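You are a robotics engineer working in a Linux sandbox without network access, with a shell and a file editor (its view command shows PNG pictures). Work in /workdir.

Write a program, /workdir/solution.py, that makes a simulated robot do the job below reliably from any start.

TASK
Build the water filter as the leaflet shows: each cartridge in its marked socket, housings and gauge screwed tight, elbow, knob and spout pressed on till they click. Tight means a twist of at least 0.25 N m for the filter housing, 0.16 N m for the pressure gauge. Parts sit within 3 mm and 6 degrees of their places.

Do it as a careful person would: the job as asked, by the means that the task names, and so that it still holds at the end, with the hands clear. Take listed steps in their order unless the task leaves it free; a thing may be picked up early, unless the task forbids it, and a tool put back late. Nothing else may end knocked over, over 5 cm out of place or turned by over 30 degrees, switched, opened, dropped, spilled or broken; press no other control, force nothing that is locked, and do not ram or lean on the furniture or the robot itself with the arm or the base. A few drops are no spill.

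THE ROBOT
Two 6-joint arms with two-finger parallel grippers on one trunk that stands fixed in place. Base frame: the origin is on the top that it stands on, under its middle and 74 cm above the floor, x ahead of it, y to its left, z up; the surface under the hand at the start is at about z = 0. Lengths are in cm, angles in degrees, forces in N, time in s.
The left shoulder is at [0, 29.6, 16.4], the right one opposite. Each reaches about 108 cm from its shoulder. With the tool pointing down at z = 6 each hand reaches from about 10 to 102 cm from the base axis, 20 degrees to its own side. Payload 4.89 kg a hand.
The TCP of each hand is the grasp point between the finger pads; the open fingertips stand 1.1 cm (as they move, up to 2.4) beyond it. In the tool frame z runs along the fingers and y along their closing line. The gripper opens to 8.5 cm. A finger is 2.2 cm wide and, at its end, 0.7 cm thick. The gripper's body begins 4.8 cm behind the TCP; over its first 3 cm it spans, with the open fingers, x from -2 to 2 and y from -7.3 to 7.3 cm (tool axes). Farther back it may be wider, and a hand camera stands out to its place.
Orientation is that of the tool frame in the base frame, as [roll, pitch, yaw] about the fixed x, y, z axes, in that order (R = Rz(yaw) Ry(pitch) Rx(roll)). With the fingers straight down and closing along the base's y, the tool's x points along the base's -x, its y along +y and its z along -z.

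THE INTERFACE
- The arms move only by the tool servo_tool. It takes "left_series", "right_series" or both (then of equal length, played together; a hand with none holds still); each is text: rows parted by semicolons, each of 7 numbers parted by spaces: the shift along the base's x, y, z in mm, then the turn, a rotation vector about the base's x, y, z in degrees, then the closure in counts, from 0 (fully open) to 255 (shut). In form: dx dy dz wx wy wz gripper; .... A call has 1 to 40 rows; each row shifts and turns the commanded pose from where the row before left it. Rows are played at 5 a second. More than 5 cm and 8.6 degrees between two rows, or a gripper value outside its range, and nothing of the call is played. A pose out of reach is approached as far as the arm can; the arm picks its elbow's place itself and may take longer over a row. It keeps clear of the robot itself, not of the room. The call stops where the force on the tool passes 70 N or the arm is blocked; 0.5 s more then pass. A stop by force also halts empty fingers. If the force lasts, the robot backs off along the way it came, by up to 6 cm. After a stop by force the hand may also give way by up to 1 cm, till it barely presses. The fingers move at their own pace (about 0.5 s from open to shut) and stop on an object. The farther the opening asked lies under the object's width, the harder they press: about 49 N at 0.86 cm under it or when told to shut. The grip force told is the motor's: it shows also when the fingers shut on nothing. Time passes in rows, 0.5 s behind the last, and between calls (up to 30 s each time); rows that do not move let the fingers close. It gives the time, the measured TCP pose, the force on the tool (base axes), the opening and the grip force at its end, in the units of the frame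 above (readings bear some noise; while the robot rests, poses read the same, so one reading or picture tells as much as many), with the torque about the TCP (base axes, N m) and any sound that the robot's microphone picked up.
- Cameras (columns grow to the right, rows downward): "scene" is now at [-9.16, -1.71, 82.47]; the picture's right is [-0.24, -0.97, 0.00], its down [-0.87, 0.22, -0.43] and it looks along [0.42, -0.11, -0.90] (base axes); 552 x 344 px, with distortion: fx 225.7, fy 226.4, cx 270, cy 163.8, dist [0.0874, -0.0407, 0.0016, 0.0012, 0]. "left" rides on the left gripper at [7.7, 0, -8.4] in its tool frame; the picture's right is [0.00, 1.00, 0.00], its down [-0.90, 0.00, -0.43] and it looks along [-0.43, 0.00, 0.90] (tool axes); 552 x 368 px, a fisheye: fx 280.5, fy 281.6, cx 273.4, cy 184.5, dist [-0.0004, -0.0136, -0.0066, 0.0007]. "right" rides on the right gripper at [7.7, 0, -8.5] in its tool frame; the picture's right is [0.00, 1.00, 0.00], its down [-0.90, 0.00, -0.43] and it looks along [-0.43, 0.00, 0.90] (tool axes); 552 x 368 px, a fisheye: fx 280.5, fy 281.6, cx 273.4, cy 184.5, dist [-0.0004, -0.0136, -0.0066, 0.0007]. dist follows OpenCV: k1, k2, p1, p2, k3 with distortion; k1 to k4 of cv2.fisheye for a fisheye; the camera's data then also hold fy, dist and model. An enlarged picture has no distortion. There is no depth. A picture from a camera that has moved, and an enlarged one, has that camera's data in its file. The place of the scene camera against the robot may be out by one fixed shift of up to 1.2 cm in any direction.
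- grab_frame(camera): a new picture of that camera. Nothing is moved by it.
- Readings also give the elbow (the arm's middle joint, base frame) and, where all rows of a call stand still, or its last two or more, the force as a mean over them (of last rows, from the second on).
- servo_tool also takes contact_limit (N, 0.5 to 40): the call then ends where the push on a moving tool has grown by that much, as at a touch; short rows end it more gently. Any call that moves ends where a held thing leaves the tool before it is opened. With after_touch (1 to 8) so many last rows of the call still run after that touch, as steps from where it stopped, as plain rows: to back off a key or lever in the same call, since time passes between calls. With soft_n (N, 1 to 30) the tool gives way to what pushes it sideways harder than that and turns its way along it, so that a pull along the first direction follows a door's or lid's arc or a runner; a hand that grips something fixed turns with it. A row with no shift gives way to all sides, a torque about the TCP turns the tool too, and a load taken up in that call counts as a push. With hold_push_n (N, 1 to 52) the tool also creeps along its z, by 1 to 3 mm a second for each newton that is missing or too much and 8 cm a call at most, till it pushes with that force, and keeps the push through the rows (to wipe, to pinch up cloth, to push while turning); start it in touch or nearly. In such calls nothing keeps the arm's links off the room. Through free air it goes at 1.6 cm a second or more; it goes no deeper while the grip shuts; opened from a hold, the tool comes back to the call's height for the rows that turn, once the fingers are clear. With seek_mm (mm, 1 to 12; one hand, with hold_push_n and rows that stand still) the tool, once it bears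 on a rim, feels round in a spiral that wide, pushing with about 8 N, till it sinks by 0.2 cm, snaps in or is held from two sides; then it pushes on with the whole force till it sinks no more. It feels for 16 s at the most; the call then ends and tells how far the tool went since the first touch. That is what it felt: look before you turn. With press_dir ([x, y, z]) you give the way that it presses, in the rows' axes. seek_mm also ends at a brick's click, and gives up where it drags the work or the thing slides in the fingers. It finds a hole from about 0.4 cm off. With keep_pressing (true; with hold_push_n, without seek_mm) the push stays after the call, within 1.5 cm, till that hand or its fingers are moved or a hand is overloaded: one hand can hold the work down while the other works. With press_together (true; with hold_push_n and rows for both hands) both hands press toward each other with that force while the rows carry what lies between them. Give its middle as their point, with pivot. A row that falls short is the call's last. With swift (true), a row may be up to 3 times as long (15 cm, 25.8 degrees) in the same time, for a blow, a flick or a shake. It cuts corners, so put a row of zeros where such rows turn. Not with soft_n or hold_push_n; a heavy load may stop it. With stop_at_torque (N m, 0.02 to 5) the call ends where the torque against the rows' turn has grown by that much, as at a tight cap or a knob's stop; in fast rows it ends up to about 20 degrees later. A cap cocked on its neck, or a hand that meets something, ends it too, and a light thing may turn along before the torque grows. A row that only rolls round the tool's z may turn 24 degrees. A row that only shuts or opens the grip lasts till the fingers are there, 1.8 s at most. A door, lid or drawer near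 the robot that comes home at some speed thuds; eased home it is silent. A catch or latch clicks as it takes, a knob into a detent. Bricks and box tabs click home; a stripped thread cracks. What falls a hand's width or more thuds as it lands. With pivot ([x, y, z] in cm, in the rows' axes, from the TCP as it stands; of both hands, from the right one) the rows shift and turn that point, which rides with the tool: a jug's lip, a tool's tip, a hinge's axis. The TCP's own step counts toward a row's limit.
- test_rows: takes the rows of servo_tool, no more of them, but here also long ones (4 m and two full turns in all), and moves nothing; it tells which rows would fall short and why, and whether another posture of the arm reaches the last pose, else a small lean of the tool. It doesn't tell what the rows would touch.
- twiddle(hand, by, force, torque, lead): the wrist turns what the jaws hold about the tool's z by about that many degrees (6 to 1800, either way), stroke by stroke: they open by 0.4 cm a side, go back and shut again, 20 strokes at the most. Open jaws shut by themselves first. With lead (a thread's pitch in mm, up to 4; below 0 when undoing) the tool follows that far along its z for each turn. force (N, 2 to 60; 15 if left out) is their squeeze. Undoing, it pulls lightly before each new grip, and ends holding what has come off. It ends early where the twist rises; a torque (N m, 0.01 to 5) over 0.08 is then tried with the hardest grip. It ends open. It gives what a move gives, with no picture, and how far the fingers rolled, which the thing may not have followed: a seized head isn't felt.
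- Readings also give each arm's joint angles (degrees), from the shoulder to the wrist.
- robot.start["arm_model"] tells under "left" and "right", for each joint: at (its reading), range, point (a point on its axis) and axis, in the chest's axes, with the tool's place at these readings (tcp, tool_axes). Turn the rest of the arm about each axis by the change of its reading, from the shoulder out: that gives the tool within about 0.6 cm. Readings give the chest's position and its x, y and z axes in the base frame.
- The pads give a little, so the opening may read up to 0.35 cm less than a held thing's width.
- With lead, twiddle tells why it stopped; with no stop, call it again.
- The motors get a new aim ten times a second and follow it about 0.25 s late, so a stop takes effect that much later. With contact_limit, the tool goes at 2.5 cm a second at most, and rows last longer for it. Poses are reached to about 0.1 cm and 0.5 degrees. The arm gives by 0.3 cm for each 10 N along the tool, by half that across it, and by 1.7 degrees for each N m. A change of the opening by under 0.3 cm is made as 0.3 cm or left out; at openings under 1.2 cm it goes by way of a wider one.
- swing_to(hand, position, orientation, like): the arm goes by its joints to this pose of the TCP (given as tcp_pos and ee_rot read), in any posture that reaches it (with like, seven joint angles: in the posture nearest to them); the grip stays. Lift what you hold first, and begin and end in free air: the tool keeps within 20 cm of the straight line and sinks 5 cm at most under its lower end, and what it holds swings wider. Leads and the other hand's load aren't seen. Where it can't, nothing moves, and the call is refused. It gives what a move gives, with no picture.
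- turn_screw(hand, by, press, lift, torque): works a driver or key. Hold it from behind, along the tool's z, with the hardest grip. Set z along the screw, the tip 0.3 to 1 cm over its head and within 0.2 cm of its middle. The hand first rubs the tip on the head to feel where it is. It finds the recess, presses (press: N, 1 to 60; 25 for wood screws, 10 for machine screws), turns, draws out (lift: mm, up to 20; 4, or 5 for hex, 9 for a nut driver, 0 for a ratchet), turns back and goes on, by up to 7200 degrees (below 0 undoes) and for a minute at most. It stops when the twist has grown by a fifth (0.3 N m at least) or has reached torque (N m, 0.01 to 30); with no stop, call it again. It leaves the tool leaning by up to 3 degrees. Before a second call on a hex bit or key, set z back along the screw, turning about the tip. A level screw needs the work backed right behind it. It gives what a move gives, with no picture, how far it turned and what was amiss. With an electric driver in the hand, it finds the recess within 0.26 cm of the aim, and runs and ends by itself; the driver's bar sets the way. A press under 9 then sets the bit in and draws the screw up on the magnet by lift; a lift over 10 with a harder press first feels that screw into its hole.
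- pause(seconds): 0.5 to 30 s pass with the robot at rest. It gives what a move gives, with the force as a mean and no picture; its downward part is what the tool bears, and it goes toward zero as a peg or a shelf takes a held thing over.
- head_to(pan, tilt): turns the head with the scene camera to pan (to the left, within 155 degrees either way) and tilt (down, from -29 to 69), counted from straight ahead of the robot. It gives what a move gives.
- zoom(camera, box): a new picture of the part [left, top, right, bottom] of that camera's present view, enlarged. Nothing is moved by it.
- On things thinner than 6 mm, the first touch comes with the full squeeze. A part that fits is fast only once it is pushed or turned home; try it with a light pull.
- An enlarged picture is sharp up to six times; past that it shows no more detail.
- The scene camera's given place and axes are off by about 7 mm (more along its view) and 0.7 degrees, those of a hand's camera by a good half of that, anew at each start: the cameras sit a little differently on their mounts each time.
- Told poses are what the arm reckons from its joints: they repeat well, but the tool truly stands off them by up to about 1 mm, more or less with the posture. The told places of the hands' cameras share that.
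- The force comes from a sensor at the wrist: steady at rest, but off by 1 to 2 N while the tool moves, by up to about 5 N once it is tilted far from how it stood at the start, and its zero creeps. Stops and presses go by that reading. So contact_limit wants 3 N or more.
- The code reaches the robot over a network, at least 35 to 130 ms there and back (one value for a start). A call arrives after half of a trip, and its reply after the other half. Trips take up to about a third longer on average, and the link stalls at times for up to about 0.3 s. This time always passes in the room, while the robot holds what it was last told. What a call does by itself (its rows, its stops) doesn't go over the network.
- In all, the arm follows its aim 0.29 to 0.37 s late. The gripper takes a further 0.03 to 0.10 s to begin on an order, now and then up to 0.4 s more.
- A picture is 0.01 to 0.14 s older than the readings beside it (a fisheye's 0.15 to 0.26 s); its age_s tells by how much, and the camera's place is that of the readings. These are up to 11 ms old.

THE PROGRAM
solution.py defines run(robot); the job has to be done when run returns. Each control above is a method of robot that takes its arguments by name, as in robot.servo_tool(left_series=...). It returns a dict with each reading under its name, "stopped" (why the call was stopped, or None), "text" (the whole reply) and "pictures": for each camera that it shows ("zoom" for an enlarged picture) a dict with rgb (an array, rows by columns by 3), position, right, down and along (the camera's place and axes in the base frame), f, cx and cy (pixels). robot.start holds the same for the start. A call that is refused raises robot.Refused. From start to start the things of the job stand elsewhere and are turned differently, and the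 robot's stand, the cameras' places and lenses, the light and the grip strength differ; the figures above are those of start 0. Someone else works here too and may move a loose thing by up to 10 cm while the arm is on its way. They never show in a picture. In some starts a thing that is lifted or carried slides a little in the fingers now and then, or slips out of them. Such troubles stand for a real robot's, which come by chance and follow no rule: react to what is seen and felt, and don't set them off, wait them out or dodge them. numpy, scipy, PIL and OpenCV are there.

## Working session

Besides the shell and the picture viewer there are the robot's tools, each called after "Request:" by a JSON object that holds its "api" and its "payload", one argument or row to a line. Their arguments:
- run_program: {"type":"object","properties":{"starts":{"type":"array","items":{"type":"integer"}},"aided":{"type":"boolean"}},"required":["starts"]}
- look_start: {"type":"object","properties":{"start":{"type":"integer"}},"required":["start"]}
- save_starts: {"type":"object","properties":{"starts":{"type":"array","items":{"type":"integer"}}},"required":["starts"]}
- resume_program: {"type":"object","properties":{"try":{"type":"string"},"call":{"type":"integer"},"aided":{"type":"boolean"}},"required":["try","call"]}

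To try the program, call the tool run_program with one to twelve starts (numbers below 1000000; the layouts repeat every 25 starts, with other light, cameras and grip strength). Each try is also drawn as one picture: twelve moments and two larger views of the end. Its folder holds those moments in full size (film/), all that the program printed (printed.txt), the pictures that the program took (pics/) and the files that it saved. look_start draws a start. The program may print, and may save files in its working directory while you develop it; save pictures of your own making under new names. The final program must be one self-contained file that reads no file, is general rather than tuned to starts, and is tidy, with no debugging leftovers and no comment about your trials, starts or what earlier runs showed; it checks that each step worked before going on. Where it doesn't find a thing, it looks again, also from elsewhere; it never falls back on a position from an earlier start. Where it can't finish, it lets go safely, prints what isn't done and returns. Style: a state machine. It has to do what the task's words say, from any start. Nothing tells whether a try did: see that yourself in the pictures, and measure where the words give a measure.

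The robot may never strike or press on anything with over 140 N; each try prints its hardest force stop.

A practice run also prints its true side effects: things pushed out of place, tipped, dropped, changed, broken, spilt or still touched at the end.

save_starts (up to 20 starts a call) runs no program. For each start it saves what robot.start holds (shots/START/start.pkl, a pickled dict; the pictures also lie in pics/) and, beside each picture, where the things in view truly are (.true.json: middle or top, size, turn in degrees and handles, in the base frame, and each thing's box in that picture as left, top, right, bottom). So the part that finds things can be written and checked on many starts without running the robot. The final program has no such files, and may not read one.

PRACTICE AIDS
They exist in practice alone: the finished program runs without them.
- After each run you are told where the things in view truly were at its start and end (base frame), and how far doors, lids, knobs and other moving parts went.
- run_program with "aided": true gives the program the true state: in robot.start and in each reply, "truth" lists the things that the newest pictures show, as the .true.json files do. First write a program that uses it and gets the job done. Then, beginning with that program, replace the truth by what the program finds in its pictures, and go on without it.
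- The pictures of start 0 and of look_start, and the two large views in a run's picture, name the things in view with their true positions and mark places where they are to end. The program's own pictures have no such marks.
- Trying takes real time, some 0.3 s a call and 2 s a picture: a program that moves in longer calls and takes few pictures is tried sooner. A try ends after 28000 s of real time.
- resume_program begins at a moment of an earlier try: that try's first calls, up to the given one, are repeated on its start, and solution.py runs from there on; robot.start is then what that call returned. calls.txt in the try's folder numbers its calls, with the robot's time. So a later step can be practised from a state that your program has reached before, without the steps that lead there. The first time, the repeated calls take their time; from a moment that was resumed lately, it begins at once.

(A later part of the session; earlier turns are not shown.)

```bash
cd /workdir && ls -la . src dev && wc -l src/* dev/*
```

```text
.:
total 88
drwxr-xr-x  8 agent agent  4096 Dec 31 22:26 .
drwxr-xr-x 22 root  root   4096 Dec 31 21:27 ..
drwxr-xr-x  2 agent agent  4096 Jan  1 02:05 dev
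drwxr-xr-x  2 agent agent  4096 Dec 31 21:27 pics
drwxr-xr-x 32 agent agent  4096 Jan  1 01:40 runs
drwxr-xr-x 27 agent agent  4096 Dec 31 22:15 shots
-rw-r--r--  1 agent agent 45111 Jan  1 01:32 solution.py
drwxr-xr-x  2 agent agent  4096 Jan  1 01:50 src
drwxr-xr-x  3 agent agent  4096 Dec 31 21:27 start0
-rw-r--r--  1 agent agent   595 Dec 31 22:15 tab.py

dev:
total 128
drwxr-xr-x 2 agent agent 4096 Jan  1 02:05 .
drwxr-xr-x 8 agent agent 4096 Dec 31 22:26 ..
-rwxr-xr-x 1 agent agent  106 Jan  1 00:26 build.sh
-rw-r--r-- 1 agent agent 1054 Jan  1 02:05 diag.py
-rw-r--r-- 1 agent agent  574 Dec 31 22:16 e1.py
-rw-r--r-- 1 agent agent  591 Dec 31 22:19 e2.py
-rw-r--r-- 1 agent agent 1495 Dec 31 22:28 e3.py
-rw-r--r-- 1 agent agent 1125 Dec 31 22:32 e4.py
-rw-r--r-- 1 agent agent 2154 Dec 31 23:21 e5.py
-rw-r--r-- 1 agent agent 1076 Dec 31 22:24 grid.py
-rw-r--r-- 1 agent agent 1776 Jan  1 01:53 guided.py
-rwxr-xr-x 1 agent agent  148 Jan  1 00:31 last.sh
-rw-r--r-- 1 agent agent 3931 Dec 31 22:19 lib0.py
-rw-r--r-- 1 agent agent 5095 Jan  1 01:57 load.py
-rw-r--r-- 1 agent agent 1099 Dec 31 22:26 mbase.py
-rw-r--r-- 1 agent agent 2612 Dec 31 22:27 mbase2.py
-rw-r--r-- 1 agent agent 4087 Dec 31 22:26 meas.py
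-rw-r--r-- 1 agent agent  801 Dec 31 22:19 mont.py
-rw-r--r-- 1 agent agent  956 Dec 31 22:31 mparts.py
-rw-r--r-- 1 agent agent 4252 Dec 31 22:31 mparts2.py
-rw-r--r-- 1 agent agent 1738 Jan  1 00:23 reach.py
-rw-r--r-- 1 agent agent  953 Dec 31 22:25 rect.py
-rw-r--r-- 1 agent agent  766 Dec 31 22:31 shapes0.py
-rw-r--r-- 1 agent agent  130 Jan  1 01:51 sv.py
-rw-r--r-- 1 agent agent  795 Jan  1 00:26 t1.py
-rw-r--r-- 1 agent agent 3892 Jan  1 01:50 x0.py
-rw-r--r-- 1 agent agent 4263 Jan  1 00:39 x1.py
-rw-r--r-- 1 agent agent 1866 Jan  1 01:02 x2.py
-rw-r--r-- 1 agent agent 1961 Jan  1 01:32 x3.py

src:
total 80
drwxr-xr-x 2 agent agent  4096 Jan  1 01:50 .
drwxr-xr-x 8 agent agent  4096 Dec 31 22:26 ..
-rw-r--r-- 1 agent agent  2677 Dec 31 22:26 a_geometry.py
-rw-r--r-- 1 agent agent 11718 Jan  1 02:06 b_shapes.py
-rw-r--r-- 1 agent agent  5091 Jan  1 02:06 b_z_parts.py
-rw-r--r-- 1 agent agent  7650 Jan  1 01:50 c_arms.py
-rw-r--r-- 1 agent agent 12401 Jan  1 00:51 d_motion.py
-rw-r--r-- 1 agent agent  7843 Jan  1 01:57 e_views.py
-rw-r--r-- 1 agent agent 10768 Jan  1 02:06 f_match.py
-rw-r--r-- 1 agent agent   160 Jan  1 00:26 head.py
   101 src/a_geometry.py
   202 src/b_shapes.py
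   101 src/b_z_parts.py
   149 src/c_arms.py
   245 src/d_motion.py
   141 src/e_views.py
   184 src/f_match.py
     7 src/head.py
     4 dev/build.sh
    18 dev/diag.py
    16 dev/e1.py
    17 dev/e2.py
    27 dev/e3.py
    20 dev/e4.py
    45 dev/e5.py
    18 dev/grid.py
    24 dev/guided.py
     2 dev/last.sh
    75 dev/lib0.py
    74 dev/load.py
    20 dev/mbase.py
    31 dev/mbase2.py
    68 dev/meas.py
    18 dev/mont.py
    16 dev/mparts.py
    47 dev/mparts2.py
    26 dev/reach.py
    18 dev/rect.py
    10 dev/shapes0.py
     3 dev/sv.py
    13 dev/t1.py
    61 dev/x0.py
    58 dev/x1.py
    31 dev/x2.py
    28 dev/x3.py
  1918 total
```

```bash
cd /workdir && cat src/head.py src/a_geometry.py src/b_shapes.py
```

```text
import functools

import cv2
import numpy as np
from scipy import ndimage
from scipy.spatial.distance import cdist
from scipy.spatial.transform import Rotation
# ----------------------------------------------------------------------------
# Poses: 4 x 4 matrices, lengths in cm, angles in degrees
# ----------------------------------------------------------------------------
EX, EY, EZ = np.eye(3)
FLIP = np.diag([-1.0, 1.0, -1.0])  # the tool with its fingers straight down


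def norm(v):
    return float(np.linalg.norm(v))


def unit(v):
    v = np.asarray(v, float)
    return v / (np.linalg.norm(v, axis=-1, keepdims=True) + 1e-12)


def rot(vector):
    """Rotation matrix of a rotation vector."""
    return cv2.Rodrigues(np.radians(np.asarray(vector, float)))[0]


def rotvec(R):
    return Rotation.from_matrix(R).as_rotvec(degrees=True)


def angle_between(a, b):
    return float(np.degrees(np.arccos(np.clip(unit(a) @ unit(b), -1, 1))))


def rot_between(a, b):
    """The shortest rotation that takes direction a to direction b."""
    axis = np.cross(a, b)
    return rot(unit(axis if norm(axis) > 1e-9 else across(a)) * angle_between(a, b))


def across(a):
    """Some unit vector at right angles to a."""
    return unit(np.cross(a, EZ if abs(unit(a)[2]) < 0.9 else EX))


def heading(degrees):
    return np.array([np.cos(np.radians(degrees)), np.sin(np.radians(degrees)), 0.0])


def yaw_of(v):
    return float(np.degrees(np.arctan2(v[1], v[0])))


def wrap(degrees):
    return (degrees + 180.0) % 360.0 - 180.0


def pose(position=(0, 0, 0), R=None):
    T = np.eye(4)
    T[:3, 3] = position
    if R is not None:
        T[:3, :3] = R
    return T


def frame(position, z, y):
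    """The pose whose z axis is z and whose y axis is as near to y as can be."""
    z = unit(z)
    x = unit(np.cross(y, z))
    return pose(position, np.column_stack([x, np.cross(z, x), z]))


def inv(T):
    return pose(-T[:3, :3].T @ T[:3, 3], T[:3, :3].T)


def apply(T, points):
    return np.asarray(points, float) @ T[:3, :3].T + T[:3, 3]


def shifted(T, shift):
    return pose(T[:3, 3] + shift, T[:3, :3])


def turned(T, vector, about=None):
    """T turned by a rotation vector about a point (its own origin if none is given)."""
    about = T[:3, 3] if about is None else np.asarray(about, float)
    R = rot(vector)
    return pose(about + R @ (T[:3, 3] - about), R @ T[:3, :3])


def twist(six):
    return pose(six[:3], rot(six[3:]))


def difference(A, B):
    """Shift and rotation vector that lead from A to B."""
    return B[:3, 3] - A[:3, 3], rotvec(B[:3, :3] @ A[:3, :3].T)


def between(A, B, count):
    """Poses on the straight way from A (left out) to B."""
    shift, turn = difference(A, B)
    return [pose(A[:3, 3] + shift * k / count, rot(turn * k / count) @ A[:3, :3]) for k in range(1, count + 1)]


# ----------------------------------------------------------------------------
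# Shapes: turned profiles, boxes and printed marks, with their outlines
# ----------------------------------------------------------------------------
# How a material looks against the table (log brightness, log red/green, log blue/green, share of edge pixels),
# and how much that varies. Of what lies around a thing, all that is known is that it is plain.
MATERIALS = {
    "around": ((0, 0, 0, 0), (9, 9, 9, 0.035)),
    "white": ((0.38, 0.02, -0.045, 0), (0.24, 0.035, 0.04, 9)),
    "paper": ((0.24, 0.03, -0.06, 0.2), (0.3, 0.06, 0.07, 0.08)),
    "grey": ((-0.2, 0.0, -0.02, 0), (0.28, 0.04, 0.05, 9)),
    "chrome": ((-0.05, 0.03, -0.03, 0), (0.33, 0.05, 0.06, 9)),
    "slate": ((-0.35, 0.01, 0.02, 0), (0.24, 0.03, 0.03, 9)),
    "black": ((-0.88, 0.02, 0.01, 0), (0.2, 0.03, 0.035, 9)),
    "hole": ((-1.1, 0.0, -0.05, 0), (0.45, 0.15, 0.15, 9)),
    "blue": ((-0.22, -0.36, 0.39, 0), (0.28, 0.14, 0.1, 9)),
    "clear": ((0.0, -0.16, 0.14, 0), (0.26, 0.05, 0.05, 9)),
    "green": ((-0.45, -0.49, -0.32, 0), (0.28, 0.12, 0.08, 9)),
    "red": ((-0.44, 0.62, -0.24, 0), (0.3, 0.15, 0.08, 9)),
    "brass": ((-0.32, 0.24, -0.59, 0), (0.3, 0.09, 0.17, 9)),
    "wood": ((-0.2, 0.2, -0.29, 0), (0.36, 0.05, 0.07, 9)),
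}
MATERIAL = {name: k for k, name in enumerate(MATERIALS)}
LOOKS, SPREADS = np.array(list(MATERIALS.values()), np.float32).transpose(1, 0, 2)
DIRECTIONS = np.array([np.sqrt(1 - z * z) * heading(137.5 * k) + z * EZ for k, z in enumerate(np.linspace(-1, 1, 260))])


def some(array, count):
    return array[np.linspace(0, len(array) - 1, count).astype(int)]


def ring(centre, axis, radius, spacing):
    """Points and tangents round a circle."""
    count = int(max(8, 2 * np.pi * round(radius, 1) / spacing))
    phase = (np.arange(count)[:, None] + 0.5) * 2 * np.pi / count
    u = across(axis)
    v = np.cross(axis, u)
    return centre + radius * (np.cos(phase) * u + np.sin(phase) * v), np.cos(phase) * v - np.sin(phase) * u


class Shape:
    """A rigid thing in its own frame. It can be ray-cast and tells its outline from any eye."""

    def __init__(self):
        self.strips = []  # cone strips: origin, axis, r0, z0, r1, z1, material
        self.circles = []  # centre, axis, radius
        self.boxes = []  # pose, half sizes, material
        self.marks = []  # flat rectangles on a top face: centre, half sizes, material
        self.lines = []  # two ends

    def lathe(self, origin, axis, profile, material):
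        """Profile points are (r, z) or (r, z, material from there on)."""
        origin, axis = np.array(origin, float), unit(axis)
        for a, b in zip(profile, profile[1:]):
            material = a[2] if len(a) > 2 else material
            self.strips.append([*origin, *axis, a[0], a[1], b[0], b[1], MATERIAL[material]])
        self.circles += [(origin + axis * p[1], axis, p[0]) for p in profile if p[0] > 0.05]
        return self

    def tube(self, points, radius, material):
        for a, b in zip(np.array(points, float), np.array(points[1:], float)):
            self.strips.append([*a, *unit(b - a), radius, -0.05, radius, norm(b - a) + 0.05, MATERIAL[material]])
        return self

    def box(self, centre, half, material, lean=0.0):
        T, half = twist([*centre, lean, 0, 0]), np.array(half, float)
        self.boxes.append((T, half, MATERIAL[material]))
        for k in range(3):
            for i, j in ((1, 1), (1, -1), (-1, 1), (-1, -1)):
                middle, reach = np.roll([0, i, j], k) * half, np.eye(3)[k] * half
                self.lines.append(apply(T, [middle - reach, middle + reach]))
        return self

    def mark(self, centre, half, material):
        centre = np.array(centre, float)
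        self.marks.append((centre, half, MATERIAL[material]))
        corners = [centre + [i * half, j * half, 0] for i, j in ((1, 1), (1, -1), (-1, -1), (-1, 1))]
        self.lines += [(0.85 * a + 0.15 * b, 0.15 * a + 0.85 * b) for a, b in zip(corners, corners[1:] + corners[:1])]
        return self

    def cast(self, eye, rays):
        """Distance, material and surface normal where each ray first meets the shape."""
        depth = np.full(len(rays), np.inf)
        material = np.zeros(len(rays), int)
        normal = np.zeros((len(rays), 3))
        if len(self.strips):
            S = self.strips
            offset, axis = eye - S[:, :3], S[:, 3:6]
            r0, z0, r1, z1 = S[:, 6:10].T
            flat = np.abs(z1 - z0) < 1e-6
            slope = (r1 - r0) / np.where(flat, 1.0, z1 - z0)
            oz, dz, od = (offset * axis).sum(1), rays @ axis.T, rays @ offset.T
            oo, reach = (offset ** 2).sum(1) - oz ** 2, r0 + slope * (oz - z0)
            a = 1 - dz ** 2 * (1 + slope ** 2)
            b = od - oz * dz - reach * slope * dz
            with np.errstate(all="ignore"):
                root = np.sqrt(b * b - a * (oo - reach ** 2))
                t = np.full(a.shape, np.inf)
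                for tried in ((-b - root) / a, (-b + root) / a):
                    z = oz + tried * dz
                    t = np.where(((z - z0) * (z - z1) <= 0) & (tried > 0) & (tried < t), tried, t)
                level = (z0 - oz) / dz
                r2 = oo + 2 * level * (od - oz * dz) + level ** 2 * (1 - dz ** 2)
                t = np.where(flat, np.where(((r2 - r0 ** 2) * (r2 - r1 ** 2) <= 0) & (level > 0), level, np.inf), t)
            k = t.argmin(1)
            depth = t[np.arange(len(rays)), k]
            hit = np.isfinite(depth)
            local = offset[k] + rays * np.where(hit, depth, 0)[:, None]
            radial = unit(local - axis[k] * (local * axis[k]).sum(1)[:, None])
            normal = unit(radial * (z1 - z0)[k, None] - axis[k] * (r1 - r0)[k, None]) * hit[:, None]
            material = np.where(hit, S[k, 10], 0).astype(int)
        for T, half, stuff in self.boxes:
            with np.errstate(all="ignore"):
                ends = (np.array([[-half], [half]]) - apply(inv(T), eye)) / (rays @ T[:3, :3])
            enter, leave = ends.min(0), ends.max(0).min(1)
            t = enter.max(1)
            hit = (t < leave) & (t > 0) & (t < depth)
            depth[hit], material[hit], normal[hit] = t[hit], stuff, T[:3, :3].T[enter.argmax(1)][hit]
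        for centre, half, stuff in self.marks:
            spot = eye + rays * np.where(np.isfinite(depth), depth, 0)[:, None] - centre
            material[(np.abs(spot) < [half, half, 0.15]).all(1)] = stuff
        return depth, material, normal

    def finish(self):
        """Works out what stays the same once all pieces are added."""
        self.strips = np.array(self.strips).reshape(-1, 11)
        skin = [apply(T, half * np.array(np.meshgrid(*[np.linspace(-1, 1, int(k) + 2) for k in half])).reshape(3, -1).T)
                for T, half, _ in self.boxes]
        for strip in self.strips:
            origin, axis, (r0, z0, r1, z1) = strip[:3], strip[3:6], strip[6:10]
            for share in np.linspace(0, 1, int(abs(z1 - z0)) + 2):
                skin.append(ring(origin + axis * (z0 + share * (z1 - z0)), axis, r0 + share * (r1 - r0), 0.9)[0])
        skin = np.vstack(skin)
        self.skin = skin[np.unique(np.round(skin / 0.6), axis=0, return_index=True)[1]]
        self.centre = (skin.min(0) + skin.max(0)) / 2
        self.round = not self.boxes and not self.strips[:, [0, 1, 3, 4]].any()
        self.reach = np.linalg.norm(skin - self.centre, axis=1).max()
        return self

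    def distance(self, points):
        """How far points lie outside the shape, taken as solid."""
        beyond = [np.abs(apply(inv(T), points)) - half for T, half, _ in self.boxes]
        S = self.strips[np.abs(self.strips[:, 9] - self.strips[:, 7]) > 0.05]
        local = points[:, None] - S[:, :3]
        z = (local * S[:, 3:6]).sum(-1)
        r = np.sqrt(np.maximum((local ** 2).sum(-1) - z ** 2, 0)) - np.maximum(S[:, 6], S[:, 8])
        z = np.abs(z - (S[:, 7] + S[:, 9]) / 2) - np.abs(S[:, 9] - S[:, 7]) / 2
        beyond = np.concatenate([np.stack([r, z, 0 * z - 99], -1)] + [b[:, None] for b in beyond], 1)
        return (np.linalg.norm(np.maximum(beyond, 0), axis=-1) + np.minimum(beyond.max(-1), 0)).min(1)

    def outline(self, eye, spacing):
        """Points and tangents along every curve that may show as an edge."""
        rings = [ring(centre, axis, radius, spacing) for centre, axis, radius in self.circles]
        points, tangents = [r[0] for r in rings], [r[1] for r in rings]
        lines = list(self.lines)
        for strip in self.strips:
            origin, axis, (r0, z0, r1, z1) = strip[:3], strip[3:6], strip[6:10]
            height = (eye - origin) @ axis
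            side = eye - origin - height * axis
            if abs(z1 - z0) > 0.22:
                cosine = (r0 + (r1 - r0) / (z1 - z0) * (height - z0)) / (norm(side) + 1e-9)
                for sign in (1, -1) if abs(cosine) < 1 else ():
                    radial = cosine * unit(side) + sign * np.sqrt(1 - cosine ** 2) * np.cross(axis, unit(side))
                    lines.append((origin + axis * z0 + r0 * radial, origin + axis * z1 + r1 * radial))
        for a, b in lines:
            count = int(max(1, round(norm(b - a) / spacing)))
            points.append(a + np.outer((np.arange(count) + 0.5) / count, b - a))
            tangents.append(np.tile(unit(b - a), (count, 1)))
        return np.vstack(points), np.vstack(tangents)

    def edges(self, eye, count):
        """Points, tangents and weights of the edges that show from an eye."""
        points, tangents = self.outline(eye, 14 * self.reach / count)
        far = np.linalg.norm(points - eye, axis=1)
        aside = 0.04 * unit(np.cross(points - eye, tangents))
        (d0, m0, n0), (d1, m1, n1) = (self.cast(eye, unit(points + side - eye)) for side in (aside, -aside))
        d0, d1 = np.minimum(d0 - far, 99), np.minimum(d1 - far, 99)
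        shown = np.maximum(d0, d1) > -0.12
        weights = np.where(m0 != m1, 1.0, 0.4 * (m0 > 0) * ((np.abs((n0 * n1).sum(1)) < 0.75) | (np.abs(d0 - d1) > 0.5))) * shown
        return points[weights > 0], tangents[weights > 0], weights[weights > 0]

    @functools.lru_cache(maxsize=None)
    def probes(self, direction):
        """What to test in a picture taken from one of the DIRECTIONS: edges, and spots with their materials."""
        toward = DIRECTIONS[direction]
        eye = self.centre + (25 + 2 * self.reach) * toward
        span = 1.1 * self.reach + 1.2
        grid = np.mgrid[-1:1:48j, -1:1:48j].reshape(2, -1).T @ [across(toward), np.cross(toward, across(toward))]
        rays = unit(self.centre + span * grid - eye)
        depth, material, _ = self.cast(eye, rays)
        patches = material.reshape(48, 48)
        even = (ndimage.minimum_filter(patches, 2) == ndimage.maximum_filter(patches, 2)).ravel()
        inner = np.flatnonzero((material > 0) & (even | ((even * material > 0).sum() < 30)))
        off, nearest = ndimage.distance_transform_edt(patches == 0, span / 24, return_indices=True)
        outer = np.flatnonzero(np.abs(off - 0.8 - span / 20) < span / 30)
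        spots = np.concatenate([some(inner, 32), some(outer, 20)])
        depth = depth.reshape(48, 48)[tuple(nearest)].ravel()
        points, tangents, weights = self.edges(eye, 200)
        crowd = cdist(unit(points - eye), unit(points - eye)) * (25 + 2 * self.reach) < 0.12 * self.reach
        shares = np.cumsum(weights / crowd.sum(1))
        chosen = np.searchsorted(shares, (np.arange(64) + 0.5) / 64 * shares[-1])
        edges = points[chosen].astype(np.float32), tangents[chosen].astype(np.float32)
        return *edges, (eye + rays[spots] * depth[spots, None]).astype(np.float32), material[spots]
```

```bash
cd /workdir && cat src/b_z_parts.py src/c_arms.py
```

```text
# ----------------------------------------------------------------------------
# The kit: every part has its origin at its foot, z along its axis, x to its side arm
# ----------------------------------------------------------------------------
PLATE = 3.0
COLLARS = [(-8.4, 2.8), (0.0, 2.8), (8.4, 2.8)]
PORT_IN, PORT_BAR, PORT_TAP, PORT_OUT = (-10.8, -4.4), (-4.2, -4.4), (4.2, -4.4), (10.8, -4.4)


def turned_part(profile, material):
    return Shape().lathe([0, 0, 0], EZ, profile, material)


def base_shape():
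    shape = Shape().box([0, 0, 1.45], [13.47, 6.97, 1.45], "white")
    shape.mark([-2.87, -1.0, PLATE], 0.53, "black").mark([5.55, -1.0, PLATE], 0.53, "green")
    for collar in COLLARS:
        shape.lathe([*collar, 0], EZ, [(2.34, PLATE), (2.34, 4.38), (2.26, 4.5), (2.05, 4.5), (2.05, 3.0),
                                       (0.5, 3.0), (0.5, 4.1), (0.4, 4.2), (0, 4.2)], "grey")
    shape.lathe([*PORT_IN, 0], EZ, [(1.1, PLATE), (1.1, 4.5), (0.82, 4.5), (0.66, 4.3, "hole"), (0.66, 3), (0, 3)], "grey")
    shape.lathe([*PORT_BAR, 0], EZ, [(0.5, 3.5), (0.5, 4.55), (0.4, 4.65), (0, 4.65)], "brass")
    shape.lathe([*PORT_TAP, 0], EZ, [(1.3, PLATE), (1.3, 3.7), (1.1, 3.9), (0.4, 3.9, "brass"), (0.4, 5), (0, 5)], "chrome")
    return shape.lathe([*PORT_OUT, 0], EZ, [(1.2, PLATE), (1.2, 3.7), (1, 3.9), (0.5, 3.9), (0.5, 5.3), (0, 5.3)], "chrome")


def cartridge_shape(body, caps):
    return turned_part([(0, 2, "hole"), (0.62, 2), (0.62, 0.15, caps), (0.78, 0), (1.8, 0), (1.8, 0.7), (1.75, 0.7, body),
                        (1.75, 9.3, caps), (1.8, 9.3), (1.8, 10), (0.78, 10), (0.62, 9.85, "hole"), (0.62, 8), (0, 8)], caps)


def elbow_shape():
    shape = turned_part([(0, 1.2), (0.62, 1.2), (0.62, 0), (1.0, 0), (1.0, 0.22, "blue"), (1.0, 0.38, "white"),
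                         (1.0, 2.7), (0.7, 3.0), (0, 3.0)], "white")
    return shape.lathe([0, 0, 2.1], EX, [(0.75, 0.6), (0.75, 2.3), (0.52, 2.3, "blue"), (0.52, 2.62), (0, 2.62)], "white")


def spout_shape():
    shape = turned_part([(0, 0), (0.9, 0), (0.9, 3.1), (0.43, 3.5)], "chrome")
    bend = [(2.25 - 2.25 * np.cos(a), 0, 7.2 + 2.25 * np.sin(a)) for a in np.radians(np.arange(0, 181, 22.5))]
    shape.tube([(0, 0, 3.5), *bend, (4.5, 0, 6.1)], 0.43, "chrome")
    return shape.lathe([4.5, 0, 0], EZ, [(0, 5.6), (0.5, 5.6), (0.5, 6.1), (0.43, 6.1)], "chrome")


def rest_shape():
    shape = Shape().box([0, 0, 0.25], [12.0, 3.4, 0.25], "wood")
    return shape.box([0, 1.35, 1.0], [12.0, 0.5, 0.5], "wood").box([0, -1.35, 1.0], [12.0, 0.5, 0.5], "wood")


def board_shape():
    shape = Shape().box([0, 0, 0.5], [14.0, 3.2, 0.5], "wood")
    for x, radius in ((-5.5, 0.5), (0, 0.4), (5.5, 0.35), (11, 0.45)):
        shape.lathe([x, 0, 1], EZ, [(radius, 0), (radius, 1.3), (0, 1.3)], "wood")
    return shape.lathe([-11, 0, 1], EZ, [(1.1, 0), (1.1, 1.3), (0.7, 1.3, "hole"), (0.7, 0), (0, 0)], "wood")


def leaflet_shape():
    return Shape().box([0, 0, 0.15], [21, 9.6, 0.15], "white").box([0, -2.1, 13.4], [21, 0.1, 15], "paper", -30)


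SHAPES = {kind: shape.finish() for kind, shape in {
    "base": base_shape(),
    "gasket": turned_part([(2.45, 0), (2.95, 0), (2.95, 0.5), (2.45, 0.5), (2.45, 0)], "red"),
    "sediment": cartridge_shape("white", "white"),
    "carbon": cartridge_shape("black", "slate"),
    "mineral": cartridge_shape("green", "white"),
    "housing": turned_part([(0, 9.9), (2.45, 9.9), (2.45, 8.2, "clear"), (2.45, 1.4, "blue"), (2.45, 0), (2.95, 0),
                            (2.95, 1.4), (2.75, 1.4, "clear"), (2.75, 8.2, "blue"), (2.87, 8.2), (2.87, 9.95),
                            (2.0, 10.7), (0, 10.7)], "blue"),
    "strainer": turned_part([(0, 0), (0.6, 0), (0.6, 0.25, "grey"), (0.6, 2.3, "white"), (0.6, 2.6), (0, 2.6)], "white"),
    "elbow": elbow_shape(),
    "gauge": turned_part([(0, 0), (0.88, 0), (0.88, 0.92, "chrome"), (1.9, 0.92), (1.9, 2.87), (1.75, 3.0, "white"),
                          (0, 3.0)], "brass"),
    "knob": turned_part([(0, 0), (1.18, 0), (1.18, 1.5), (1.4, 1.5), (1.4, 2.5), (1.1, 2.8), (0, 2.8)], "blue"),
    "spout": spout_shape(),
    "rest": rest_shape(),
    "board": board_shape(),
    "leaflet": leaflet_shape(),
}.items()}


class Thing:
    """Something on the table or in a hand, at pose T."""

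    def __init__(self, kind, T):
        self.kind, self.T, self.shape = kind, T, SHAPES[kind]

    @property
    def centre(self):
        return apply(self.T, self.shape.centre)

    def distance(self, points):
        return self.shape.distance(apply(inv(self.T), points))


FLATS = {"base": PLATE, "board": 1.0, "rest": 1.5}  # things that others may rest on, and how high
UPRIGHT, LYING, UPTURNED = np.eye(3), rot([90, 0, 0]), rot([180, 0, 0])
RESTS = {kind: [UPRIGHT, LYING, UPTURNED] for kind in SHAPES}  # the ways a thing can rest, the usual ones first
RESTS.update(gasket=[UPRIGHT], elbow=[rot([-90, 0, 0]) @ rot([0, 0, 6.5]), LYING @ rot([0, 0, -6.5]), UPRIGHT, UPTURNED],
             spout=[rot([94.3, 0, 0]) @ rot([0, 0, -3]), rot([-94.3, 0, 0]) @ rot([0, 0, 3])])
USUAL_RESTS = {"housing": 2}
# ----------------------------------------------------------------------------
# The arms: kinematics, bodies and free paths
# ----------------------------------------------------------------------------
HANDS = ("left", "right")
OTHER = {"left": "right", "right": "left"}
JOINT_MARGIN = 2.5


class Arm:
    """One arm. Joints are arrays [..., 6]; the left arm is the mirror image of the right."""

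    SHOULDER, UPPER, FORE, ELBOW_IN, WRIST_OUT, WRIST, TOOL = 13.8, 42.5, 39.2, 13.1, 12.7, 10.0, 24.2

    def __init__(self, hand, start):
        model = start["arm_model"][hand]
        chest = pose(start["chest position"], np.array(start["chest axes"]).T)
        self.mirror = np.array([1.0, 1.0 if hand == "right" else -1.0, 1.0])
        self.root = apply(chest, model["point"][0]) * self.mirror
        self.low, self.high = np.delete(np.array(model["range"], float), 2, axis=0).T

    def chain(self, q):
        """Points and directions along the arm, and the tool's pose."""
        a = np.radians(np.asarray(q, float))[..., None]
        out = np.cos(a[..., 0, :]) * EX + np.sin(a[..., 0, :]) * EY
        side = np.cross(EZ, out)
        fore_angle = a[..., 1, :] + a[..., 2, :]
        pitch = fore_angle - a[..., 3, :]
        upper = np.sin(a[..., 1, :]) * out + np.cos(a[..., 1, :]) * EZ
        fore = np.sin(fore_angle) * out + np.cos(fore_angle) * EZ
        link = np.cos(pitch) * out - np.sin(pitch) * EZ
        z = np.sin(a[..., 4, :]) * np.cross(side, link) + np.cos(a[..., 4, :]) * side
        x = -np.cos(a[..., 5, :]) * link - np.sin(a[..., 5, :]) * np.cross(z, link)
        shoulder = self.root + self.SHOULDER * side
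        elbow = shoulder + self.UPPER * upper
        wrist1 = elbow - self.ELBOW_IN * side + self.FORE * fore
        wrist2 = wrist1 + self.WRIST_OUT * side
        wrist3 = wrist2 + self.WRIST * link
        m = self.mirror
        T = np.zeros(z.shape[:-1] + (4, 4))
        T[..., :3, 0], T[..., :3, 2] = x * m, z * m
        T[..., :3, 1], T[..., :3, 3], T[..., 3, 3] = np.cross(z * m, x * m), (wrist3 + self.TOOL * z) * m, 1
        return T, [v * m for v in (shoulder, elbow, wrist1, wrist2, wrist3, side, upper, fore, link, z)]

    def tool(self, q):
        return self.chain(q)[0]

    def solve(self, T):
        """Joints for tool poses [..., 4, 4] with the elbow up, NaN where there are none."""
        T = np.asarray(T)
        x, z = T[..., :3, 0] * self.mirror, T[..., :3, 2] * self.mirror
        wrist3 = T[..., :3, 3] * self.mirror - self.TOOL * z - self.root
        offset = self.SHOULDER - self.ELBOW_IN + self.WRIST_OUT
        with np.errstate(invalid="ignore"):
            q1 = np.arctan2(wrist3[..., 1], wrist3[..., 0]) - np.arcsin(offset / np.hypot(wrist3[..., 0], wrist3[..., 1]))
            out = np.cos(q1)[..., None] * EX + np.sin(q1)[..., None] * EY
            side = np.cross(EZ, out)
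            q5 = np.arccos(np.clip((z * side).sum(-1), -1, 1))
            link = unit(np.cross(z, side))
            pitch = np.arctan2(-link[..., 2], (link * out).sum(-1))
            wrist2 = wrist3 - self.WRIST * link
            ahead, up = (wrist2 * out).sum(-1), wrist2[..., 2]
            q3 = np.arccos((ahead ** 2 + up ** 2 - self.UPPER ** 2 - self.FORE ** 2) / (2 * self.UPPER * self.FORE))
            q2 = np.arctan2(ahead, up) - np.arctan2(self.FORE * np.sin(q3), self.UPPER + self.FORE * np.cos(q3))
            q6 = np.arctan2(-(x * np.cross(z, link)).sum(-1), -(x * link).sum(-1))
            q = np.degrees(np.stack([q1, q2, q3, q2 + q3 - pitch, q5, q6], -1))
            middle = (self.low + self.high) / 2
            q = middle + wrap(q - middle)
            return np.where(self.allows(q)[..., None], q, np.nan)

    def allows(self, q):
        inside = ((q > self.low + JOINT_MARGIN) & (q < self.high - JOINT_MARGIN)).all(-1)
        a = np.radians(q)
        ahead = (self.UPPER * np.sin(a[..., 1]) + self.FORE * np.sin(a[..., 1] + a[..., 2])
                 + self.WRIST * np.cos(a[..., 1] + a[..., 2] - a[..., 3]))
        return inside & (q[..., 4] > 15) & (q[..., 4] < 165) & (q[..., 2] > 15) & (ahead > 12)

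    def links(self, q):
        """The arm as capsules from the foot out: both ends [..., n, 3] and the radii."""
        T, (shoulder, elbow, w1, w2, w3, side, upper, fore, link, z) = self.chain(q)
        root = self.root * self.mirror + 0 * shoulder
        inner = elbow - self.ELBOW_IN * side

        def held(*point):
            return T[..., :3, :3] @ np.array(point, float) + T[..., :3, 3]

        capsules = [
            (root - 16 * EZ, root - 10 * EZ, 7.0),
            (root - 10 * EZ, root + 2 * EZ, 6.0),
            (shoulder - 10 * side, shoulder + 2 * side, 6.0),
            (shoulder, shoulder + 40 * upper, 5.0),
            (inner + 2 * side, inner + 14 * side, 5.5),
            (inner + fore, inner + 39 * fore, 3.8),
            (w1 - 2 * side, w1 + 12 * side, 4.0),
            (w2 - link, w2 + 11 * link, 4.0),
            (w3 - 2 * z, w3 + 6 * z, 4.0),
            (held(0, 0, -18), held(0, 0, -12), 4.0),
            (held(-3.8, 0, -10.3), held(8.0, 0, -10.1), 2.5),
            (held(0, -5.4, -8), held(0, 5.4, -8), 2.1),
            (held(0, -5.6, -4.5), held(0, 5.6, -4.5), 2.0),
            (held(0, -4.4, -0.3), held(0, 4.4, -0.3), 1.8),
        ]
        a, b, radius = zip(*capsules)
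        return np.stack(a, -2), np.stack(b, -2), np.array(radius)


def segment_gaps(a0, a1, b0, b1):
    """Least distances between segments; the arguments broadcast."""
    u, v, w = a1 - a0, b1 - b0, a0 - b0
    uu, vv, uv, uw, vw = (u * u).sum(-1), (v * v).sum(-1), (u * v).sum(-1), (u * w).sum(-1), (v * w).sum(-1)
    s = np.clip((uv * vw - vv * uw) / (uu * vv - uv * uv + 1e-6), 0, 1)
    t = np.clip((uv * s + vw) / vv, 0, 1)
    s = np.clip((uv * t - uw) / uu, 0, 1)
    return np.linalg.norm(w + u * s[..., None] - v * t[..., None], axis=-1)




def fingertip(gap):
    """How far the fingertips stand beyond the TCP."""
    return min(2.42, np.sqrt(32.66 - (gap / 2 - 0.5) ** 2) - 3.22)


@functools.lru_cache(maxsize=None)
def hand_balls(gap):
    """The gripper at an opening as balls (x, y, z, radius) in the tool frame."""
    tip, half = fingertip(gap), gap / 2
    knuckle = np.array([half + 2.55, tip - 5.1])
    driver = np.array([np.interp(gap, [0, 3.5, 8.5], [5.6, 6.2, 6.3]), np.interp(gap, [0, 3.5, 8.5], [-6.4, -7.3, -8.9])])
    pad = [(0, 0), (0.7, 0)] + [(y, z) for z in (0.6, 1.2, 2.0, 2.8, 3.7) for y in (0, 1.35)]
    finger = [(x, half + y, tip - z, 0) for x in (-1.1, -0.4, 0.4, 1.1) for y, z in pad]
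    for a, b, width in (([half + 0.9, tip - 3.9], knuckle, 0.75), (knuckle, driver, 0.75),
                        ([half + 0.8, tip - 4.1], [1.3, -7.9], 1.35)):
        finger += [(x, y, z, 0.7) for y, z in np.linspace(a, b, 5) for x in (-width, 0, width)]
    finger = np.array(finger)
    body = [(x, y, -6.1, 1.3) for x in (-0.7, 0.7) for y in (-1.5, 0, 1.5)]
    body += [(0, y, z, 2.4) for y in (-2.5, 0, 2.5) for z in (-8.0, -10)]
    body += [(0, 0, z, 4.0) for z in (-12.5, -14.5, -16.5)]
    body += [(x, 0, z, 2.0) for x in (-4.2, 4.8, 7.3, 8.7) for z in (-9.6, -11)]
    return np.vstack([finger, finger * [1, -1, 1, 1], body])


@functools.lru_cache(maxsize=None)
def hand_shape(gap):
    """The gripper at an opening as boxes that hide what is behind them."""
    tip, shape = fingertip(gap), Shape().box([0, 0, -8.5], [2.1, 6.6, 3.4], "black")
    for side in (1, -1):
        shape.box([0, side * (gap / 2 + 0.68), tip - 1.85], [1.12, 0.7, 1.9], "black")
        shape.box([0, side * (gap / 2 + 2.0), tip - 5.6], [1.6, 1.9, 2.0], "black")
    return shape.finish()
```

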